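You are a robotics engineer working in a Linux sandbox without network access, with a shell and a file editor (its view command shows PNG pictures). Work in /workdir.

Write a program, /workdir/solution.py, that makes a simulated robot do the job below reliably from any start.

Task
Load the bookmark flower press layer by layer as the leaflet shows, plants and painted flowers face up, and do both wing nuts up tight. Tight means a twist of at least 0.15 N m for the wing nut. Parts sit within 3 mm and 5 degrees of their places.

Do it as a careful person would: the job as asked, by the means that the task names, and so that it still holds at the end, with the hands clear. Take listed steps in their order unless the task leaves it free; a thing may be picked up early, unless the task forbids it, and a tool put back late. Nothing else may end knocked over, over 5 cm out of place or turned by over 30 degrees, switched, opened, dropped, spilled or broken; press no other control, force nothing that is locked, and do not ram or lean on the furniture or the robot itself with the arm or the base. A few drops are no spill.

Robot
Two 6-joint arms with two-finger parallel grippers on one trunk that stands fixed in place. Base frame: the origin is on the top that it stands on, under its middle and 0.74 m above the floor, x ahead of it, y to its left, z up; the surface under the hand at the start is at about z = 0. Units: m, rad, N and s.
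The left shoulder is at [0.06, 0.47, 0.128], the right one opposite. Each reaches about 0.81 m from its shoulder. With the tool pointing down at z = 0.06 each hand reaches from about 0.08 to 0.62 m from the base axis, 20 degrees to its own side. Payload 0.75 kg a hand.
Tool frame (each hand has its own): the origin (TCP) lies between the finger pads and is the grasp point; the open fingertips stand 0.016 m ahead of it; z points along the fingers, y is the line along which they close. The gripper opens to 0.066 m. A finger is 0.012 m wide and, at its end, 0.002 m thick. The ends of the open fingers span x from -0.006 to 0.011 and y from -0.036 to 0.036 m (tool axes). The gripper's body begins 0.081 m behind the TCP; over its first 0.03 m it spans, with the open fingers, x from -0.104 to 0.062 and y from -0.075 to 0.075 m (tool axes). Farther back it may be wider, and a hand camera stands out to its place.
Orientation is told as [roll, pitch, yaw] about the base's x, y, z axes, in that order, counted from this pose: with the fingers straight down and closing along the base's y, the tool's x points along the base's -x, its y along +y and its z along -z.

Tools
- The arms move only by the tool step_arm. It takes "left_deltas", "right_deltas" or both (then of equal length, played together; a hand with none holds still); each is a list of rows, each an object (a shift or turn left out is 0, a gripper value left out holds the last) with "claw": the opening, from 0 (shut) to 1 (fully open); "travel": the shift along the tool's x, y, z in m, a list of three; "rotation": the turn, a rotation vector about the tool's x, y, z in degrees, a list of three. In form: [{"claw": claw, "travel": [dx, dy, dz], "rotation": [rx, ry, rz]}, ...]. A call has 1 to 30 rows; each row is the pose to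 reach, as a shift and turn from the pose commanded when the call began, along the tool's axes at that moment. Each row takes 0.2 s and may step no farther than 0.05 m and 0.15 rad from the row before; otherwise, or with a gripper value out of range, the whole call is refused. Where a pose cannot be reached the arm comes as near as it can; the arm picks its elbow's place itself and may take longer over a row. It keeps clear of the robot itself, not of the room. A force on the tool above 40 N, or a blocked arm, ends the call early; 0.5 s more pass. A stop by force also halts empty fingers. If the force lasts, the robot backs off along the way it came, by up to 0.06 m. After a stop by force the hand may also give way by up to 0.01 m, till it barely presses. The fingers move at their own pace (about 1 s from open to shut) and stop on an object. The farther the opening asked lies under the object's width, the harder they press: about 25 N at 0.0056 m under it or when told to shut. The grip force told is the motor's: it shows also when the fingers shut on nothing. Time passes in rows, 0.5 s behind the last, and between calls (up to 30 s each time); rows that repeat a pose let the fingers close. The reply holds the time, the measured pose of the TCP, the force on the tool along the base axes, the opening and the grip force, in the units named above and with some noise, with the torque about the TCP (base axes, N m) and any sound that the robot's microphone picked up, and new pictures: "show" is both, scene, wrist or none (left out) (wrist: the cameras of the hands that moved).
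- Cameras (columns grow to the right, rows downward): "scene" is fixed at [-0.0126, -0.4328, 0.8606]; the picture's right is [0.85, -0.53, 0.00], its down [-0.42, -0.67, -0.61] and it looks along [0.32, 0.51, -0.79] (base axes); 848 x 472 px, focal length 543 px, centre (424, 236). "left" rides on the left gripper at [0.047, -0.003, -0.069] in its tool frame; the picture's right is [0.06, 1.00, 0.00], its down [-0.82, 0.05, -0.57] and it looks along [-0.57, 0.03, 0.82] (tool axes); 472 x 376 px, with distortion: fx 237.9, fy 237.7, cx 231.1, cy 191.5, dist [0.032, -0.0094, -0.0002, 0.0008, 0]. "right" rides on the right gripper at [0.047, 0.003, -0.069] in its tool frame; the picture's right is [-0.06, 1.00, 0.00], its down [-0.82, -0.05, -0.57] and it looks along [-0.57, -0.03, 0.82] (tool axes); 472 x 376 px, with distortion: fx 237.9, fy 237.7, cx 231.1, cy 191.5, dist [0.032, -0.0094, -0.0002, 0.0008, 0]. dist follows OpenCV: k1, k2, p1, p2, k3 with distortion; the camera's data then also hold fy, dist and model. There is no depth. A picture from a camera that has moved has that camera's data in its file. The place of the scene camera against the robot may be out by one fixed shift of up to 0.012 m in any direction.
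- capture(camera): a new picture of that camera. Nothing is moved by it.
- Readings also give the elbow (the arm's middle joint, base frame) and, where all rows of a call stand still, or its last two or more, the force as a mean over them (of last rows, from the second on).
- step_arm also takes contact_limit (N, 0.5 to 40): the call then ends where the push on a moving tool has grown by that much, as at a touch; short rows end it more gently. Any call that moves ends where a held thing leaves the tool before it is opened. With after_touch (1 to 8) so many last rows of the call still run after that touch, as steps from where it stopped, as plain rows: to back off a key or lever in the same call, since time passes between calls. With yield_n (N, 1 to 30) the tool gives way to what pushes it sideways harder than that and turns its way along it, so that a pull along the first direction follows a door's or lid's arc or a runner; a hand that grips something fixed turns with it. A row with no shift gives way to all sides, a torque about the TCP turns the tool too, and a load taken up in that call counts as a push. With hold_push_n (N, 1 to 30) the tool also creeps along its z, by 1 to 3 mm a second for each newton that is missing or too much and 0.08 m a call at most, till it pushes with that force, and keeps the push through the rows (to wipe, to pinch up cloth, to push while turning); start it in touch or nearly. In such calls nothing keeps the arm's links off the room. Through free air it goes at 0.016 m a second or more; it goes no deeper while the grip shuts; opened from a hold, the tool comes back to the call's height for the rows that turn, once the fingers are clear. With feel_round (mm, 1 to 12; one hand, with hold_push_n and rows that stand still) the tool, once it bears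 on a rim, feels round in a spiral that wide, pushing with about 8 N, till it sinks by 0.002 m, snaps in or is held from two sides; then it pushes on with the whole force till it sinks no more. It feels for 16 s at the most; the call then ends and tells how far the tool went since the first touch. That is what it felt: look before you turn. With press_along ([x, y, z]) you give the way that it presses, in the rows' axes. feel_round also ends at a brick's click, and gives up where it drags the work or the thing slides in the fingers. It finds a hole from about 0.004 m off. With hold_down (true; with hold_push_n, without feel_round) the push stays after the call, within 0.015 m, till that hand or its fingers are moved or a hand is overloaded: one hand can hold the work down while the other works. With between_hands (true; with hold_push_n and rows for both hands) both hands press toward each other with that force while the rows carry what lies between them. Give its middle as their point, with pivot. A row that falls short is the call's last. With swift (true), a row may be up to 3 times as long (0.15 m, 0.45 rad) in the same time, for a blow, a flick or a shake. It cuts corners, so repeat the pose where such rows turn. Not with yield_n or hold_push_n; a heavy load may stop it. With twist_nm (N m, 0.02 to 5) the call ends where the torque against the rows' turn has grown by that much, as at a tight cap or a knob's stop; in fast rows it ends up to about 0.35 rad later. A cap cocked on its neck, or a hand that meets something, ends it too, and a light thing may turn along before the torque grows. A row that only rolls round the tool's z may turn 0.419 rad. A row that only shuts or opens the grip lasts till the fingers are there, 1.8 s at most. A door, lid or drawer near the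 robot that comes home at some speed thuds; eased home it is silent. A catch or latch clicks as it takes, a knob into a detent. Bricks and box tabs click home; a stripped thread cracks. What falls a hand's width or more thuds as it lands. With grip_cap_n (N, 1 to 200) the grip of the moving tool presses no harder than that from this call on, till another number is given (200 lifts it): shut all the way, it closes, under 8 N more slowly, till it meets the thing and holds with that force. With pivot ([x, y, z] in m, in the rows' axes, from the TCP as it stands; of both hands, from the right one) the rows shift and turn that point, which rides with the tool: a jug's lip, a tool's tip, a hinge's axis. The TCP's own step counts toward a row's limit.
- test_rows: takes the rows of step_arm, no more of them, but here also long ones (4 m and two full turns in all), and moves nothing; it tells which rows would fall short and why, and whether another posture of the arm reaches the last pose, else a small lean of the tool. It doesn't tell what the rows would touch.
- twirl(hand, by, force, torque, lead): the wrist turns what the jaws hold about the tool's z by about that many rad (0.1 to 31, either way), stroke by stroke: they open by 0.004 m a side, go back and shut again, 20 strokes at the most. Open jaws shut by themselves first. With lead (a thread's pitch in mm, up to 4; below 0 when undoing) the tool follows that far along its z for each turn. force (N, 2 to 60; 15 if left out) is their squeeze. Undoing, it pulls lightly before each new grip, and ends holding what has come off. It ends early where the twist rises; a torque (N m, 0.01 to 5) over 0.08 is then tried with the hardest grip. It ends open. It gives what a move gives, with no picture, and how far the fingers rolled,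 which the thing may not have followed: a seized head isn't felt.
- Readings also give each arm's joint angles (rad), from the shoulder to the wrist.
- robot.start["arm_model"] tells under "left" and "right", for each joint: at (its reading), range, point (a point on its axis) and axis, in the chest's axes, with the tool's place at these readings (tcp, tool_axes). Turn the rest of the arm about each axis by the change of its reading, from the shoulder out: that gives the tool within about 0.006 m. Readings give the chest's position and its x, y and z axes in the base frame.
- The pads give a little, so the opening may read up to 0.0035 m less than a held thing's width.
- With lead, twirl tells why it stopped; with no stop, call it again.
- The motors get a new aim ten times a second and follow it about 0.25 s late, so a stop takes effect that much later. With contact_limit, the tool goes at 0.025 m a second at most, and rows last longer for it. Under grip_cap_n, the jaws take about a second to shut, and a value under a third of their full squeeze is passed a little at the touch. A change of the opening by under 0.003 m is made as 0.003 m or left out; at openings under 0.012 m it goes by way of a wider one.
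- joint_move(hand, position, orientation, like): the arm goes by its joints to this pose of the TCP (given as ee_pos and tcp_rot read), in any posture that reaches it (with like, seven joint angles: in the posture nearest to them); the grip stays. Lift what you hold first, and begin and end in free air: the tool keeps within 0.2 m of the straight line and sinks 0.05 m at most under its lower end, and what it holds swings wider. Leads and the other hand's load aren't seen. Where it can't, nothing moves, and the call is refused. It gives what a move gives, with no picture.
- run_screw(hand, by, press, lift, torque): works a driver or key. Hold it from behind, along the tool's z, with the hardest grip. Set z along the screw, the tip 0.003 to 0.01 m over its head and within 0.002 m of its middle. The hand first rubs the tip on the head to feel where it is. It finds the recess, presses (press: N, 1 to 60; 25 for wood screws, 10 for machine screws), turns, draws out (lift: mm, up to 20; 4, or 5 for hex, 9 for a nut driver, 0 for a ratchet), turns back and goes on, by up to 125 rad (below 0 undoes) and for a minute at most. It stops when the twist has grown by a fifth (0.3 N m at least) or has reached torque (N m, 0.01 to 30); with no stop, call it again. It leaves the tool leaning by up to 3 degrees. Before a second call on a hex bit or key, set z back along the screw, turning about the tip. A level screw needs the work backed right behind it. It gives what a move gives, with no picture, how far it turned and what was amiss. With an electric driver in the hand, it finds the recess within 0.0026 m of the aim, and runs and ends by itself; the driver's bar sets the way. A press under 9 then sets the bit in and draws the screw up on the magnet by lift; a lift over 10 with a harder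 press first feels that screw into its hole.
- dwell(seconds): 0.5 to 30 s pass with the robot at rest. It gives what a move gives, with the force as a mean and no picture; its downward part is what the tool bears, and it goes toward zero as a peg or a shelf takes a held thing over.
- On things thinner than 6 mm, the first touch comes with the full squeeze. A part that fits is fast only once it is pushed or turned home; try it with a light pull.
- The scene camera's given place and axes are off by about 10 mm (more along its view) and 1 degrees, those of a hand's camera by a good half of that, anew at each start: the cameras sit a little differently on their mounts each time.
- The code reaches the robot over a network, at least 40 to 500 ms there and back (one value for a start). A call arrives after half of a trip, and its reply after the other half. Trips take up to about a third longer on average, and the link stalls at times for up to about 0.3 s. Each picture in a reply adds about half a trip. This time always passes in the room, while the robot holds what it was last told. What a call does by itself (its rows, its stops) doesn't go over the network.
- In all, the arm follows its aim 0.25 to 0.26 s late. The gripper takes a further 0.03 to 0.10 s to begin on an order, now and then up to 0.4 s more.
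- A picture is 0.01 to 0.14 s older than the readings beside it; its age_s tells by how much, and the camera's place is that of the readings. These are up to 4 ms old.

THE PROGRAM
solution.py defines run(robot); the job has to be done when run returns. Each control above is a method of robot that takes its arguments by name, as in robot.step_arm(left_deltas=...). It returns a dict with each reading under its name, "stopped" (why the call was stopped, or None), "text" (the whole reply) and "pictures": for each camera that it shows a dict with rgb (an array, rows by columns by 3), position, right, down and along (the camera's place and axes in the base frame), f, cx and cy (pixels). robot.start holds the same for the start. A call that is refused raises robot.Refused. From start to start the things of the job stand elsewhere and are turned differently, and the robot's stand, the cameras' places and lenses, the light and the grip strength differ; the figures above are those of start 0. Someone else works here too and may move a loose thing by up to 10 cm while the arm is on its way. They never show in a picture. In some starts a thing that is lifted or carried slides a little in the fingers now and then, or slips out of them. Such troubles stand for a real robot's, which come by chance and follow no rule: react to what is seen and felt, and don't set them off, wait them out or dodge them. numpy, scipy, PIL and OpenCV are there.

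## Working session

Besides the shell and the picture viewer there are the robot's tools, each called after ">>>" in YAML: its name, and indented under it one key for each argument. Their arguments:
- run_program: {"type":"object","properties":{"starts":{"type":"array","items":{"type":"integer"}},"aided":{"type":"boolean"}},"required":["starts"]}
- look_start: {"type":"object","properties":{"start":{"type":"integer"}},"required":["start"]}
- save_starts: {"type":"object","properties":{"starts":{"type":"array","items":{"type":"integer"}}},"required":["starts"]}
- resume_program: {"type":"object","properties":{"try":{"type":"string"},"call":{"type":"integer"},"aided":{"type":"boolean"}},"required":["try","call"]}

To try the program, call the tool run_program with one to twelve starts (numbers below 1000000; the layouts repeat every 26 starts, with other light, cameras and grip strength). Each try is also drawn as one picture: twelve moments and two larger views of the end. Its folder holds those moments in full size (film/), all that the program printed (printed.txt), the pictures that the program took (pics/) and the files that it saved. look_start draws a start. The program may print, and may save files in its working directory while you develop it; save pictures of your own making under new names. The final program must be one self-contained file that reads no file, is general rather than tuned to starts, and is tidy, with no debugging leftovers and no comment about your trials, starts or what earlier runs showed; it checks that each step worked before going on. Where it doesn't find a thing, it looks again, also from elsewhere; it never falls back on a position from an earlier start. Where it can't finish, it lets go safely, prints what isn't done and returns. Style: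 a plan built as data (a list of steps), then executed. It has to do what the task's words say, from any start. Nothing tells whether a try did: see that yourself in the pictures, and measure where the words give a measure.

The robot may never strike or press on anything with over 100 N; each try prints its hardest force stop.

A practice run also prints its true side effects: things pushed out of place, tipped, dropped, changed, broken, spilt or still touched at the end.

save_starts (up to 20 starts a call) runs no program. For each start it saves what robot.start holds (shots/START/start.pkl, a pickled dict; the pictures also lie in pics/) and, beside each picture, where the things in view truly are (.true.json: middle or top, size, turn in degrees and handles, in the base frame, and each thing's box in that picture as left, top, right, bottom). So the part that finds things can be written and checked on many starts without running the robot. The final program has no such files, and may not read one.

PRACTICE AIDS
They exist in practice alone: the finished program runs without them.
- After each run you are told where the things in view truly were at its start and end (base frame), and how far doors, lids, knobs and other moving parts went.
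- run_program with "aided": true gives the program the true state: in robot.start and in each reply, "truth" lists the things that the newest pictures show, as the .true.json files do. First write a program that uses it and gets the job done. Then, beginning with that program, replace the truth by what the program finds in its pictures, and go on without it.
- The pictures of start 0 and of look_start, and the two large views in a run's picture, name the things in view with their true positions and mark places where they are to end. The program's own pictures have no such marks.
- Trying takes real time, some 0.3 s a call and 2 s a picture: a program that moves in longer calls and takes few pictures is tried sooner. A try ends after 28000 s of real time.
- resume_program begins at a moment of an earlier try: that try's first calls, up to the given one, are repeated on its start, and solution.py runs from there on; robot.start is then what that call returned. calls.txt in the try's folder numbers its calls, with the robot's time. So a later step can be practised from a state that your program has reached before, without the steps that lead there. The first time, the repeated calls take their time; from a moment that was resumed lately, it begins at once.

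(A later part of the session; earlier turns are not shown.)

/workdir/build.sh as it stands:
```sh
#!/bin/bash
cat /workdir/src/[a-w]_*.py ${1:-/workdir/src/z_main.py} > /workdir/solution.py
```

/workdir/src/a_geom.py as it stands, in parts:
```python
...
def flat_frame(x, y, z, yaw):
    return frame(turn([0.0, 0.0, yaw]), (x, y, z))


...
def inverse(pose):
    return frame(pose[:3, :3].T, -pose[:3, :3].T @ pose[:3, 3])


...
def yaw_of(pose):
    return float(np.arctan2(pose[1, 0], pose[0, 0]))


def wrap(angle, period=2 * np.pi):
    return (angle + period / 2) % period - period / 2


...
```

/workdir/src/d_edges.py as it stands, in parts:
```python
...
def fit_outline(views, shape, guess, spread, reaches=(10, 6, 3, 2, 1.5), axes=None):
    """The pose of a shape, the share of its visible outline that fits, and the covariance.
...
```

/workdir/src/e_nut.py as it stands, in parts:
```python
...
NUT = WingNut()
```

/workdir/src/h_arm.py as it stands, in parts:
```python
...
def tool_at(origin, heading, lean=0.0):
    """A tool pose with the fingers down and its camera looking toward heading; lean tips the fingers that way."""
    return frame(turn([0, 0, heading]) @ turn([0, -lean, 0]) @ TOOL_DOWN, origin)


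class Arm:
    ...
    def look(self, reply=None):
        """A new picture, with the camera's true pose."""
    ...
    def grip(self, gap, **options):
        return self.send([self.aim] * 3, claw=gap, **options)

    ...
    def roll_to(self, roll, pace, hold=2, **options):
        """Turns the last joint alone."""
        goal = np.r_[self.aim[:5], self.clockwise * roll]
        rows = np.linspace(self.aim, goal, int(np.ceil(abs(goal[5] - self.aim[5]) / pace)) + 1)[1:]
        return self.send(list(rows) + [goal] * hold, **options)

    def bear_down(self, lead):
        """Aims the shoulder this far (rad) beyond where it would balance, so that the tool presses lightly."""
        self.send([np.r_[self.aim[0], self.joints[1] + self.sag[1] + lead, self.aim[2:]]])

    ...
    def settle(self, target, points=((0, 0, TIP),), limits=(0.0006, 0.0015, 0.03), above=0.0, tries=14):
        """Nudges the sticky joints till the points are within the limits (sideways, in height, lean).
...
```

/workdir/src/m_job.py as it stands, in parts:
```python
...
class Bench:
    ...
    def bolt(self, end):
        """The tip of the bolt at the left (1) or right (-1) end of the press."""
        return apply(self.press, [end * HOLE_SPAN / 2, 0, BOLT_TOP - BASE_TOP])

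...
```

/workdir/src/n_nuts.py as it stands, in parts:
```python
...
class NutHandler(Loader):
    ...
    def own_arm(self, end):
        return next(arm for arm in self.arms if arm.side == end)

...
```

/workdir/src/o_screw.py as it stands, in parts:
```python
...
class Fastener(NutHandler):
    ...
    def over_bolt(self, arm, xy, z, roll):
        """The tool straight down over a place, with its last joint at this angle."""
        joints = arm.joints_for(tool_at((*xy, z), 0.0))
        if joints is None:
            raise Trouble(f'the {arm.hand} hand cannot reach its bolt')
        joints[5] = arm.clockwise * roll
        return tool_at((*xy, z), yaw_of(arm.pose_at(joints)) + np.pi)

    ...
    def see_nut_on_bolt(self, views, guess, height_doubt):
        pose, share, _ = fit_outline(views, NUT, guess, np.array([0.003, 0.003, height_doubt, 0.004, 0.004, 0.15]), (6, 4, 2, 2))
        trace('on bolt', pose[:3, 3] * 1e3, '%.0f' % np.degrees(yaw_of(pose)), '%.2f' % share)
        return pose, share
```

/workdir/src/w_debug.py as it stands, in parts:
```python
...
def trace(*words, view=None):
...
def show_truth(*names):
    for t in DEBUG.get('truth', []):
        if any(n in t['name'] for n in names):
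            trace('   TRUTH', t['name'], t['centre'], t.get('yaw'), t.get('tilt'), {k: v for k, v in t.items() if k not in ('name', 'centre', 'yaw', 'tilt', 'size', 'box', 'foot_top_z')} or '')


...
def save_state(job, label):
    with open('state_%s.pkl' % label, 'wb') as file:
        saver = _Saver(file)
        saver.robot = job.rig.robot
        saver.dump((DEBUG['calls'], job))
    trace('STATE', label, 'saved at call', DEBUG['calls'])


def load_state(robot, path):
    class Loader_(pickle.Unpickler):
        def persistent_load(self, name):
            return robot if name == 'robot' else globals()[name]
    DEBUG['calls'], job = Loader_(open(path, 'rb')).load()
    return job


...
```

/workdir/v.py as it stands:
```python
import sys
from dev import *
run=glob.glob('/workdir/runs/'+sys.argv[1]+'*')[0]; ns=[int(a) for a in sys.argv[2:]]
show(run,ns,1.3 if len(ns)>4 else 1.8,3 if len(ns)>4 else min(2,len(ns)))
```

```bash
cd /workdir && ls runs/014_start3 runs/014_start3/film; head -40 runs/014_start3/trace.txt; cat runs/014_start3/printed.txt; tail -5 runs/014_start3/calls.txt; python v.py 014 2 3 4 5 24 25
```

```text
runs/014_start3:
calls.txt
film
film.png
joints.txt
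pics
printed.txt
solution.py
state_near.pkl
trace.txt
views

runs/014_start3/film:
00_544s.png
01_573s.png
02_573s.png
03_604s.png
04_640s.png
05_640s.png
06_676s.png
07_676s.png
08_713s.png
09_753s.png
10_753s.png
11_767s.png
c259 t0 v1 look right n 1015 surprise [0.2 0.  0.2 1.  0.7 0.3] odd 1 tool [-137.6  -96.    52.6]
c259 t0 held [ 0.3 -0.1 -0.3  3.  -5.1 -3. ] 0.99
c260 t552 v2 look right n 1137 surprise [ 0.1  0.3 -0.4 -0.  -0.9 -0.2] odd 1 tool [-15.7 -84.1 121.8]
c260 t552 held [ 0.1  0.1 -0.1 -1.6 -0.5 -2.9] 0.96
c260 t552 press [-15.1  -0. ] 0.82 [-15.6   0.2] 90.04 1.00 [0.8 0.3 9.4]
c261 t555 v3 look right n 1074 surprise [ 0.2 -0.  -0.1 -2.3  0.6 -0.5] odd 4 tool [-15.3 -82.   96.1]
c261 t555 held [ 0.1 -0.1 -0.6  2.2 -7.5 -0.1] 0.99
c275 t574 settle 14 worst 3.81
c278 t581 dipped [ 1.4  0.1 18.9] axis [-2.  -2.4] lag [-1.6  2.2 -5.6  1.4 -0.6  0.8] roll -2.598 gap 32.2 [-0.6 -0.2  8.8] twist -0.03
c279 t585 turned [ 0.6  0.9 17.8] axis [-3.3 -4.4] lag [-3.9 -1.3 -3.5  0.4 -2.1  1.5] roll 1.569 gap 32.2 [-2.9 -2.3  5.7] twist 0.06
c281 t588 v4 look right n 1267 surprise [-0.514  0.16   0.15   0.034 -0.342  0.252] odd 1 tool [-14.4 -82.4  85.9]
c281 t588    TRUTH wing nut [0.222, 0.057, 0.013] 99.0 118 
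c281 t588    TRUTH wing nut [0.361, -0.097, 0.074] -125.0 0 
c281 t588    TRUTH press base [0.362, -0.014, 0.038] -91.0 0 
c282 t594 v5 look left n 1290 surprise [-0.147 -0.151 -0.085 -0.006 -0.608  0.266] odd 0 tool [-15.4  79.7  93.6]
c284 t597 settle 2 worst 0.55
c288 t603 settle 3 worst 0.96
c289 t604 gripped 0.0575 off [ 0.6  1.4 -0.7  5.  -1.5  0.1]
c291 t0 v6 look right n 1334 surprise [ 0.009  0.067  0.001 -0.816  0.248 -0.64 ] odd 1 tool [-14.3 -82.5  86. ]
c292 t610 v7 look right n 1608 surprise [ 0.3 -0.3 -0.1  0.5  1.1 -0.8] odd 1 tool [-14.  -82.7  85.8]
c292 t610 back [ 1.5  0.1 17.8] axis [-4.1 -4.4] lag [ -1.4 -17.4  -3.8   2.1  -1.8  -3.1] roll -1.568 gap 43.2 [ 0.7  0.7 -0.7] twist -0.07
c292 t610 on bolt [-14.5 -82.2  65.5] -124 0.96
c292 t610    TRUTH wing nut [0.222, 0.057, 0.013] 99.0 118 
c292 t610    TRUTH wing nut [0.361, -0.097, 0.074] -124.0 0 
c292 t610    TRUTH press base [0.361, -0.014, 0.038] -90.0 0 
c292 t610 settle 0 worst 0.90
c294 t613 gripped [ 1.2  0.  17.8] axis [-6.9 -4.7] lag [-0.9 -9.4 -3.1  0.  -4.1 -2. ] roll -1.569 gap 32.2 [1.6 2.8 5. ] twist -0.03
c295 t617 turned [ 0.8  0.8 17.2] axis [-4.1 -4.3] lag [ -3.1 -10.3  -3.8   0.4  -0.5   2.3] roll 1.568 gap 32.2 [-2.  -2.3  0.9] twist -0.00
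c298 t0 v8 look right n 1307 surprise [-0.3  0.1  0.1  0.7 -1.5 -0.1] odd 1 tool [-15.2 -82.2  85.6]
c299 t624 v9 look right n 1588 surprise [ 0.272 -0.433  0.008 -0.243  0.488 -0.211] odd 1 tool [-14.  -82.2  85.3]
c299 t624 back [ 1.5  0.6 17.3] axis [-6.  -0.9] lag [ -0.8 -17.6  -3.4  -2.    0.3  -6.4] roll -1.564 gap 43.2 [2.6 3.8 1.3] twist -0.05
c299 t624 on bolt [-14.5 -82.4  65.1] 56 0.95
c299 t624    TRUTH wing nut [0.222, 0.057, 0.013] 99.0 118 
c299 t624    TRUTH wing nut [0.361, -0.097, 0.073] 56.0 0 
c299 t624    TRUTH press base [0.361, -0.014, 0.038] -90.0 0 
c305 t633 settle 6 worst 1.07
c307 t636 gripped [ 1.8  0.7 19.1] axis [-3.3 -3.3] lag [ 3.3 -9.3 -7.8  1.7 -5.3  0.6] roll -1.591 gap 32.2 [-0.1  0.1  4.2] twist 0.01
c308 t640 turned [ 2.8  0.6 18.7] axis [-0.6 -5.2] lag [  4.1 -11.7  -5.    3.5  -5.4   3.3] roll 1.567 gap 32.2 [ -8.9 -11.8  -0.6] twist 0.06
c311 t0 v10 look right n 1297 surprise [-0.4  0.1 -0.2 -0.5 -0.1  1.4] odd 1 tool [-13.3 -81.6  86.6]
c312 t647 v11 look right n 1593 surprise [ 0.149 -0.023  0.002  0.488  0.216 -0.886] odd 0 tool [-13.6 -81.1  86.9]
370 759.3 s step_arm
371 761.0 s step_arm
372 761.5 s capture
373 765.1 s step_arm
374 766.8 s step_arm
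```

View /workdir/tmp/a.png

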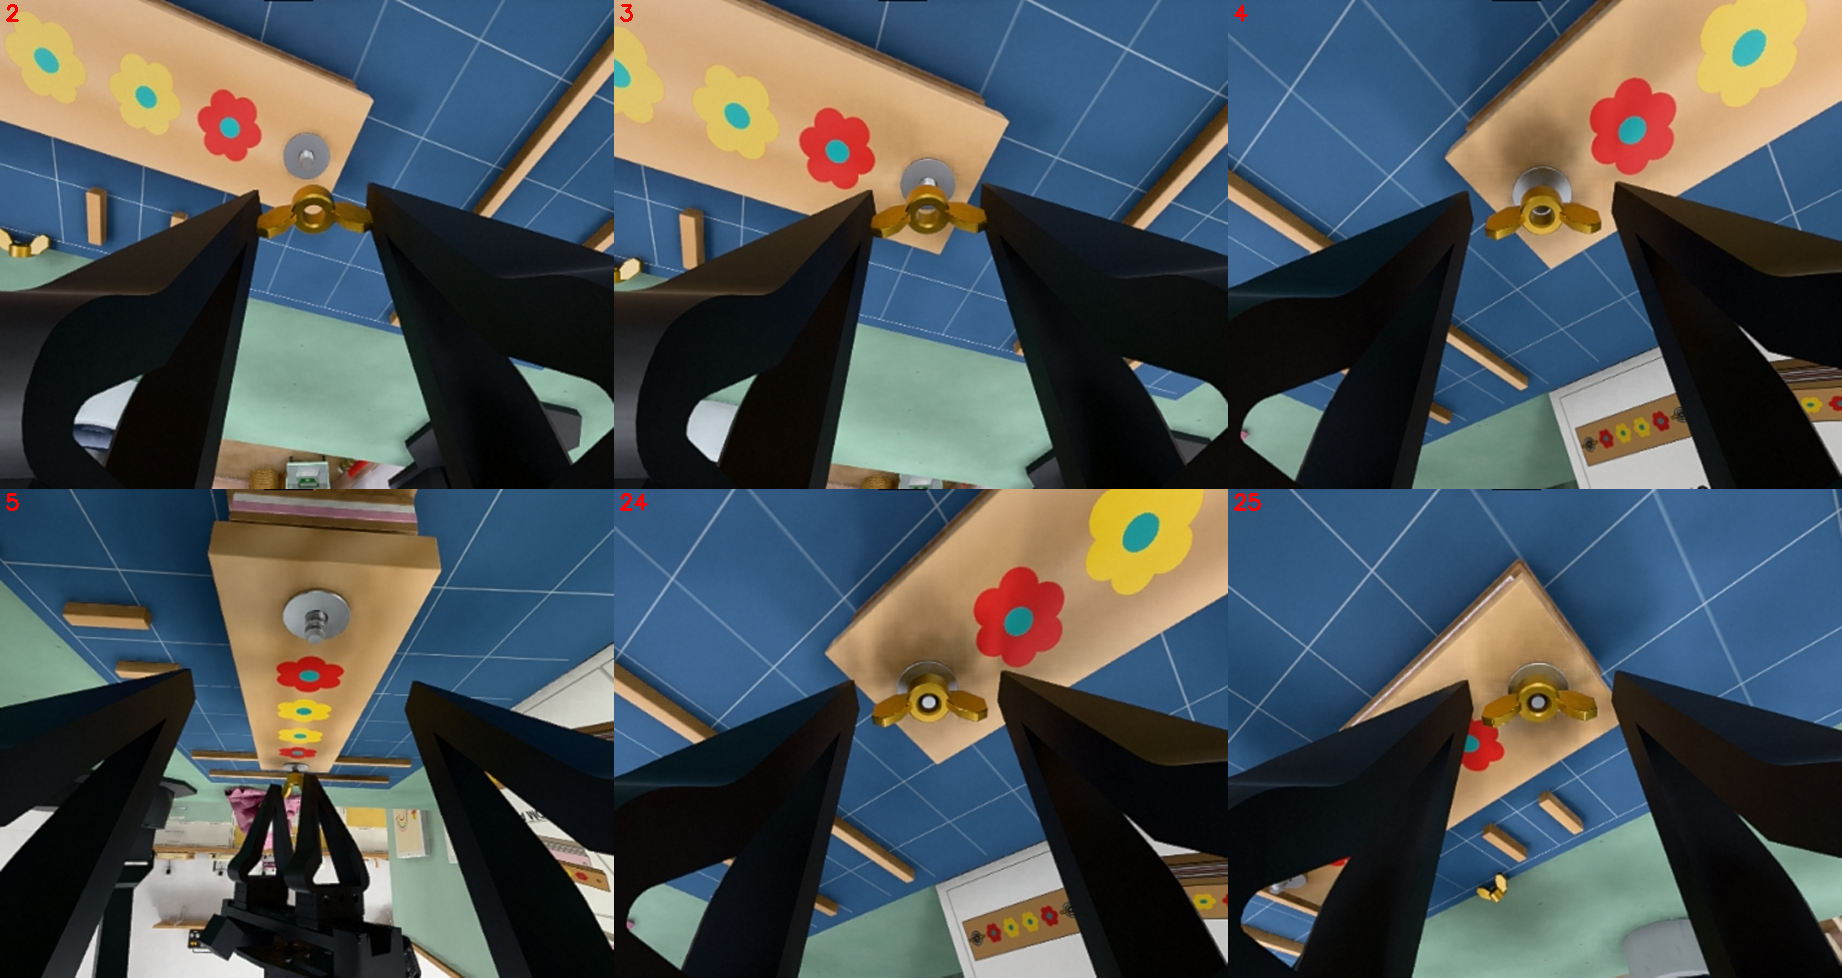

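```bash
cd /workdir && cat > exp/e11.py <<'E'

def run(robot):
    job=load_state(robot,'/workdir/runs/014_start3/state_near.pkl')
    end=-1; arm=job.own_arm(end); rig=job.rig; nut=job.nut; other=job.own_arm(1)
    def log(tag):
        trace(tag,(arm.pose[:3,3]-job.bolt(end))*1e3,'lag',(arm.aim-arm.joints)*1e3,'roll %.3f'%arm.roll,'gap %.1f'%(arm.gap*1e3),arm.force,'twist %.2f'%arm.twist,'other',other.pose[:3,3]*1e3,other.force)
    arm.grip(0,grip_cap_n=200); arm.bear_down(.008); log('gripped'); r0=arm.roll
    big=0
    for k in range(60):
        goal=arm.clockwise*arm.aim[5]+(.15 if abs(arm.aim[5]-arm.joints[5])<.018 and not big else .02)
        if goal>2.9: break
        try: arm.roll_to(goal,.05,hold=2)
        except Trouble as t: log(str(t))
        log('step')
        if arm.twist>.17: big=1
        if big and k%3==0:
            v=arm.look(); 
            pose,share,_=fit_outline([v],NUT,nut@flat_frame(0,0,0,r0-arm.roll),np.array([.003,.003,.001,.004,.004,.15]),(6,4,2,2))
            trace('   nut in hand yaw %.1f'%np.degrees(wrap(yaw_of(inverse(v.tool)@pose),np.pi)),pose[:3,3]*1e3,share)
            show_truth('nut','base','top board')
        if arm.twist>.8: break
    arm.roll_to(arm.roll,.05); log('eased')
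    arm.grip(.043); arm.look(); show_truth('nut','base','top board')
E
./build.sh exp/e11.py
```

```text
(no output)
```

>>> resume_program:
  try: "014_start3"
  call: 374
  aided: true

```text
start 3: the program ran to its end; ended at 833 s after 34 calls; force stops 0; side effects: press lid is still touched; picture: runs/015_start3/film.png
truly, at the start (base frame, m): corrugated card middle [0.275, 0.24, 0.019], turned -90.0 degrees; pansy sheet middle [0.37, -0.27, 0.019], turned -90.0 degrees; pink blotter middle [0.465, 0.24, 0.019], turned -90.0 degrees; corrugated card middle [0.465, -0.27, 0.019], turned -90.0 degrees; fern sheet middle [0.37, 0.24, 0.019], turned -90.0 degrees; pink blotter middle [0.275, -0.27, 0.019], turned -90.0 degrees; painted top board middle [0.47, -0.015, 0.014], turned -90.0 degrees; washer middle [0.26, 0.01, 0.018], turned -90.0 degrees; washer middle [0.26, -0.04, 0.018], turned -90.0 degrees; wing nut middle [0.222, 0.057, 0.013], turned 99.0 degrees; wing nut middle [0.222, -0.113, 0.015], turned -17.0 degrees; press base middle [0.36, -0.015, 0.038], turned -90.0 degrees; blue project board middle [0.375, -0.015, 0.009], turned -90.0 degrees; leaflet middle [0.635, -0.015, 0.133], turned -90.0 degrees
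truly, at the end (base frame, m): corrugated card middle [0.362, -0.014, 0.025], turned -90.0 degrees; pansy sheet middle [0.362, -0.014, 0.029], turned -90.0 degrees; pink blotter middle [0.362, -0.014, 0.033], turned -90.0 degrees; painted top board middle [0.36, -0.015, 0.053], turned -90.0 degrees; washer middle [0.361, 0.068, 0.06], turned -132.0 degrees; washer middle [0.361, -0.097, 0.059], turned -43.0 degrees; wing nut middle [0.222, 0.057, 0.013], turned 99.0 degrees; wing nut middle [0.361, -0.098, 0.069], turned 167.0 degrees; press base middle [0.361, -0.015, 0.038], turned -90.0 degrees; blue project board middle [0.375, -0.015, 0.009], turned -90.0 degrees; leaflet middle [0.635, -0.015, 0.133], turned -90.0 degrees
```

```bash
cd /workdir && cat runs/015_start3/trace.txt; cat runs/015_start3/printed.txt
```

```text
c376 t770 gripped [ 2.1  0.1 14.2] lag [ -0.6 -12.2  -2.    1.9  -3.4  -0. ] roll -1.586 gap 32.0 [3.7 3.3 4.3] twist -0.04 other [-14.9  80.   60.2] [-0.3  0.6  5.8]
c377 t772 step [ 2.1  0.1 14.2] lag [ -0.5 -11.7  -3.    1.7  -2.3   4.1] roll -1.440 gap 32.0 [3.9 4.6 3.6] twist 0.04 other [-14.9  80.   60.2] [ 0.4 -0.3  5.4]
c378 t774 step [ 2.1  0.1 14.2] lag [ -0.  -11.4  -3.5   0.4  -1.6   3.9] roll -1.290 gap 32.0 [3.9 4.6 5.6] twist 0.03 other [-14.8  80.   60.2] [-0.1  0.2  4.6]
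c379 t776 step [ 2.2  0.2 14.1] lag [ -0.1 -10.9  -4.7   0.6   0.6   3.8] roll -1.139 gap 32.0 [4.3 4.7 6.5] twist -0.00 other [-14.8  80.   60.2] [-0.8  0.3  5.4]
c380 t778 step [ 2.2  0.2 14.1] lag [ -1.1 -10.4  -5.5   2.9   1.6   6.2] roll -0.992 gap 32.0 [3.7 4.9 5.5] twist 0.06 other [-14.8  80.   60.2] [ 0.6 -0.5  5.6]
c381 t780 step [ 2.1  0.1 14.1] lag [ -0.4 -10.8  -4.8   1.1   0.    3.4] roll -0.839 gap 32.0 [-3.7 -5.3  0. ] twist 0.01 other [-14.8  80.   60.2] [ 0.1 -0.8  6. ]
c382 t782 step [ 2.1  0.2 14. ] lag [ -1.  -12.1  -2.9   2.3  -2.    6.4] roll -0.692 gap 32.0 [4.5 5.  6.1] twist 0.01 other [-14.8  80.   60.2] [0.2 1.1 6.1]
c383 t784 step [ 2.1  0.2 14. ] lag [ -0.5 -10.8  -5.2   0.9   0.9   5.4] roll -0.541 gap 32.0 [4.  4.3 4.8] twist 0.04 other [-14.8  80.   60.2] [-0.8  0.4  5.6]
c384 t787 step [ 2.   0.2 14. ] lag [ -1.3 -10.4  -5.8   2.3   1.4   4.2] roll -0.390 gap 32.0 [-5.4 -6.1  0.6] twist 0.05 other [-14.8  80.   60.2] [ 0.3 -0.3  6.3]
c385 t789 step [ 2.   0.2 13.9] lag [ -0.6 -10.9  -5.4   0.6   0.9   7.4] roll -0.243 gap 32.0 [3.8 4.9 4.3] twist 0.02 other [-14.8  80.   60.2] [ 0.7 -0.1  4.2]
c386 t790 step [ 2.   0.2 13.9] lag [ -0.3 -10.6  -5.8  -0.2   1.5   7. ] roll -0.093 gap 32.0 [3.6 4.7 4.8] twist -0.03 other [-14.8  80.   60.2] [ 0.8 -0.4  6.3]
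c387 t792 step [ 2.   0.2 13.8] lag [ -1.3 -10.2  -6.8   2.2   2.9   6.3] roll 0.058 gap 32.0 [5.3 4.5 5.5] twist 0.05 other [-14.8  80.   60.2] [0.9 0.9 5.3]
c388 t794 step [ 1.7  0.1 14. ] lag [ -0.6 -10.9  -4.9  -0.3  -0.9   7.7] roll 0.207 gap 32.0 [3.2 4.5 4.2] twist 0.04 other [-14.9  80.   60.2] [ 0.3 -0.3  5.8]
c389 t796 step [ 1.7  0.1 14. ] lag [ -1.1 -10.1  -6.2   0.8   0.8   5.9] roll 0.358 gap 32.0 [2.8 4.3 4.1] twist 0.06 other [-14.9  80.   60.2] [0.6 0.5 4.9]
c390 t799 step [ 1.7  0.1 14. ] lag [ -0.9 -10.3  -6.    0.2   0.6   8.3] roll 0.506 gap 32.0 [3.3 3.8 4.2] twist 0.08 other [-14.9  80.   60.2] [0.5 1.  6. ]
c391 t801 step [ 1.7  0.1 13.9] lag [ -0.6 -10.1  -6.6  -0.5   1.4   2.7] roll 0.662 gap 32.0 [2.9 3.2 4.1] twist 0.07 other [-14.9  80.   60.2] [0.2 0.2 6.7]
c392 t803 step [ 1.7  0.2 13.9] lag [ -1.4 -10.3  -6.2   1.1   1.4   3.5] roll 0.811 gap 32.0 [3.4 4.2 4.4] twist 0.06 other [-14.9  80.   60.2] [0.4 0.  5.1]
c393 t805 step [ 1.7  0.1 13.9] lag [-1.  -9.4 -7.8  0.3  3.1 13.2] roll 0.951 gap 32.0 [-0.7 -1.5  1.2] twist 0.09 other [-14.9  80.   60.2] [0.8 0.  5.8]
c394 t807 step [ 1.6  0.2 13.9] lag [-1.9 -9.3 -7.9  2.1  3.5  2.7] roll 1.112 gap 32.0 [3.2 4.7 3.8] twist 0.07 other [-14.9  80.   60.2] [0.1 0.9 5.3]
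c395 t809 step [ 1.5  0.1 13.9] lag [-2.3 -9.6 -7.4  2.9  2.1  0. ] roll 1.264 gap 32.0 [-5.1 -6.3  0.6] twist 0.03 other [-14.9  80.   60.2] [0.6 0.2 5.5]
c396 t811 step [ 1.5  0.1 13.8] lag [-1.5 -9.3 -8.3  0.9  3.4  6.4] roll 1.408 gap 32.0 [3.4 4.2 3.9] twist 0.01 other [-14.9  80.   60.2] [-0.5  0.3  6. ]
c397 t813 step [ 1.4  0.1 13.8] lag [ -2.2 -10.1  -7.    2.4   1.5   2.2] roll 1.562 gap 32.0 [-5.7 -8.2 -1.1] twist 0.03 other [-14.9  79.9  60.2] [ 1.3 -0.1  5.1]
c398 t815 step [ 1.4  0.1 13.8] lag [-2.2 -9.6 -7.7  2.4  2.4 10.2] roll 1.704 gap 32.0 [2.4 1.8 2.8] twist 0.04 other [-15.   79.9  60.2] [0.3 0.5 5.6]
c399 t817 step [ 1.5  0.1 13.8] lag [ -0.8 -10.   -7.2  -0.8   2.1  11.6] roll 1.853 gap 32.0 [1.6 2.1 3. ] twist 0.02 other [-15.   80.   60.2] [0.5 1.5 5.3]
c400 t819 step [ 1.4  0.1 13.7] lag [-1.3 -9.6 -8.2  0.1  3.1  9.8] roll 2.005 gap 32.0 [1.8 1.8 3.7] twist 0.06 other [-15.   80.   60.2] [0.1 0.1 5.6]
c401 t821 step [ 1.4  0.1 13.7] lag [ -1.5 -10.8  -6.1   0.8   0.5  11.4] roll 2.153 gap 32.0 [1.  0.8 3.5] twist 0.03 other [-15.   80.   60.2] [0.2 0.3 4.8]
c402 t823 step [ 1.4  0.1 13.7] lag [ -1.8 -10.4  -6.8   1.5   1.4  11. ] roll 2.303 gap 32.0 [4.5 3.3 4.3] twist 0.01 other [-14.9  80.   60.2] [0.1 0.4 5.8]
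c403 t825 step [ 1.3  0.  13.7] lag [ -2.4 -10.   -7.5   2.9   1.6   3.9] roll 2.460 gap 32.0 [-4.3 -6.1  0.2] twist 0.01 other [-15.   80.   60.2] [ 0.6 -0.5  6.1]
c404 t827 step [ 1.3  0.  13.6] lag [ -2.5 -10.6  -6.9   3.3   0.9   7.7] roll 2.607 gap 32.0 [0.8 1.2 2.7] twist 0.06 other [-15.   80.   60.2] [-0.2  0.6  5.9]
c405 t829 step [ 1.3  0.  13.6] lag [-2.2 -9.6 -8.5  2.5  2.9 13.3] roll 2.751 gap 32.0 [1.6 2.  3. ] twist 0.10 other [-14.9  80.   60.2] [ 0.5 -0.1  5.6]
c406 t830 eased [ 1.3  0.  13.6] lag [-2.2 -9.6 -8.5  2.6  2.9 -2. ] roll 2.753 gap 32.0 [0.8 1.  2.5] twist 0.03 other [-14.9  80.   60.2] [-0.2 -0.1  5.9]
c408 t0 v1 look right n 1608 surprise [ 0.2  0.4 -0.3  0.2  1.9  0.6] odd 3 tool [-14.2 -82.5  81.2]
c408 t0    TRUTH painted top board [0.36, -0.015, 0.053] -90.0 0 
c408 t0    TRUTH wing nut [0.222, 0.057, 0.013] 99.0 118 
c408 t0    TRUTH wing nut [0.361, -0.098, 0.069] 167.0 0 
c408 t0    TRUTH press base [0.361, -0.015, 0.038] -90.0 0 
```

```bash
cd /workdir && grep TRUTH runs/009_start3/trace.txt | tail -20; cat > exp/e11.py <<'E'

def run(robot):
    job=load_state(robot,'/workdir/runs/014_start3/state_near.pkl')
    end=-1; arm=job.own_arm(end); rig=job.rig; nut=job.nut; other=job.own_arm(1)
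    def log(tag):
        trace(tag,(arm.pose[:3,3]-job.bolt(end))*1e3,'lag',(arm.aim-arm.joints)*1e3,'roll %.3f'%arm.roll,'gap %.1f'%(arm.gap*1e3),arm.force,'twist %.2f'%arm.twist,'other',other.pose[:3,3]*1e3,other.force)
    for s in range(8):
        arm.grip(0,grip_cap_n=200); arm.bear_down(.008); log('gripped'); r0=arm.roll
        stopped=False
        try: arm.roll_to(np.pi/2,.1,twist_nm=.12)
        except Trouble as t: log(str(t)); stopped=True
        log('turned'); nut=nut@flat_frame(0,0,-(arm.roll-r0)/6283,r0-arm.roll)
        if stopped or arm.twist>.15: break
        arm.bear_down(0.0); arm.grip(.043)
        v1=arm.look(); v2=arm.look(arm.roll_to(-np.pi/2,.39,hold=3,show=True)); log('back')
        nut,share=job.see_nut_on_bolt([v1,v2],nut,.002); show_truth('nut','base','top board','washer')
        tool=job.over_bolt(arm,nut[:2,3],nut[2,3]+.0208,-np.pi/2)
        tool=tool_at(tool[:3,3],yaw_of(tool)+np.pi+wrap(yaw_of(nut)-np.pi/2-yaw_of(tool),np.pi))
        arm.settle(tool,[(0,0,.009)],(.0007,.0015,.03),tries=6)
    job.nut=nut; save_state(job,'snug'); r0=arm.roll
    for k in range(45):
        goal=arm.clockwise*arm.aim[5]+.025
        if goal>2.9: break
        try: arm.roll_to(goal,.05,hold=2)
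        except Trouble as t: log(str(t))
        log('step')
        if k%4==0:
            v=arm.look(); 
            pose,share,_=fit_outline([v],NUT,nut@flat_frame(0,0,0,r0-arm.roll),np.array([.003,.003,.001,.004,.004,.15]),(6,4,2,2))
            trace('   nut in hand yaw %.1f'%np.degrees(wrap(yaw_of(inverse(v.tool)@pose),np.pi)),pose[:3,3]*1e3,share)
            show_truth('nut','base','top board')
        if arm.twist>.7: break
    arm.roll_to(arm.roll,.05); log('eased')
    arm.grip(.043); arm.look(); show_truth('nut','base','top board')
E
./build.sh exp/e11.py
```

```text
c47 t99    TRUTH press base [0.36, -0.014, 0.038] -90.0 0 
c66 t137    TRUTH pink blotter [0.465, 0.24, 0.019] -90.0 0 
c66 t137    TRUTH pink blotter [0.359, -0.014, 0.033] -89.0 0 
c66 t137    TRUTH press base [0.36, -0.015, 0.038] -90.0 0 
c84 t173    TRUTH corrugated card [0.359, -0.015, 0.025] -89.0 0 
c84 t173    TRUTH corrugated card [0.36, -0.014, 0.037] -90.0 0 
c84 t173    TRUTH press base [0.36, -0.015, 0.038] -90.0 0 
c117 t234    TRUTH fern sheet [0.359, -0.016, 0.041] -90.0 0 
c117 t234    TRUTH press base [0.36, -0.015, 0.038] -90.0 0 
c136 t271    TRUTH pink blotter [0.359, -0.015, 0.045] -90.0 0 
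c136 t271    TRUTH pink blotter [0.359, -0.014, 0.033] -89.0 0 
c136 t271    TRUTH press base [0.359, -0.015, 0.038] -90.0 0 
c162 t321    TRUTH painted top board [0.36, -0.014, 0.052] -90.0 0 
c162 t321    TRUTH press base [0.359, -0.015, 0.038] -90.0 0 
c188 t369    TRUTH washer [0.26, 0.01, 0.018] -90.0 0 
c188 t369    TRUTH washer [0.359, -0.098, 0.059] -45.0 0 
c188 t369    TRUTH press base [0.359, -0.015, 0.038] -90.0 0 
c212 t414    TRUTH washer [0.359, 0.068, 0.059] -135.0 0 
c212 t414    TRUTH washer [0.359, -0.098, 0.059] -45.0 0 
c212 t414    TRUTH press base [0.359, -0.015, 0.038] -90.0 0 
```

>>> resume_program:
  try: "014_start3"
  call: 374
  aided: true

```text
start 3: the program ran to its end; ended at 908 s after 80 calls; force stops 0; side effects: press lid is still touched; picture: runs/016_start3/film.png
truly, at the start (base frame, m): corrugated card middle [0.275, 0.24, 0.019], turned -90.0 degrees; pansy sheet middle [0.37, -0.27, 0.019], turned -90.0 degrees; pink blotter middle [0.465, 0.24, 0.019], turned -90.0 degrees; corrugated card middle [0.465, -0.27, 0.019], turned -90.0 degrees; fern sheet middle [0.37, 0.24, 0.019], turned -90.0 degrees; pink blotter middle [0.275, -0.27, 0.019], turned -90.0 degrees; painted top board middle [0.47, -0.015, 0.014], turned -90.0 degrees; washer middle [0.26, 0.01, 0.018], turned -90.0 degrees; washer middle [0.26, -0.04, 0.018], turned -90.0 degrees; wing nut middle [0.222, 0.057, 0.013], turned 99.0 degrees; wing nut middle [0.222, -0.113, 0.015], turned -17.0 degrees; press base middle [0.36, -0.015, 0.038], turned -90.0 degrees; blue project board middle [0.375, -0.015, 0.009], turned -90.0 degrees; leaflet middle [0.635, -0.015, 0.133], turned -90.0 degrees
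truly, at the end (base frame, m): corrugated card middle [0.362, -0.011, 0.025], turned -91.0 degrees; pansy sheet middle [0.362, -0.011, 0.029], turned -91.0 degrees; corrugated card middle [0.362, -0.011, 0.037], turned -91.0 degrees; fern sheet middle [0.361, -0.012, 0.041], turned -91.0 degrees; pink blotter middle [0.362, -0.011, 0.033], turned -91.0 degrees; painted top board middle [0.361, -0.012, 0.052], turned -91.0 degrees; washer middle [0.363, 0.071, 0.06], turned -133.0 degrees; washer middle [0.36, -0.094, 0.059], turned -46.0 degrees; wing nut middle [0.222, 0.057, 0.013], turned 99.0 degrees; wing nut middle [0.359, -0.094, 0.068], turned -56.0 degrees; press base middle [0.361, -0.011, 0.038], turned -91.0 degrees; blue project board middle [0.375, -0.015, 0.009], turned -90.0 degrees; leaflet middle [0.635, -0.015, 0.133], turned -90.0 degrees
```

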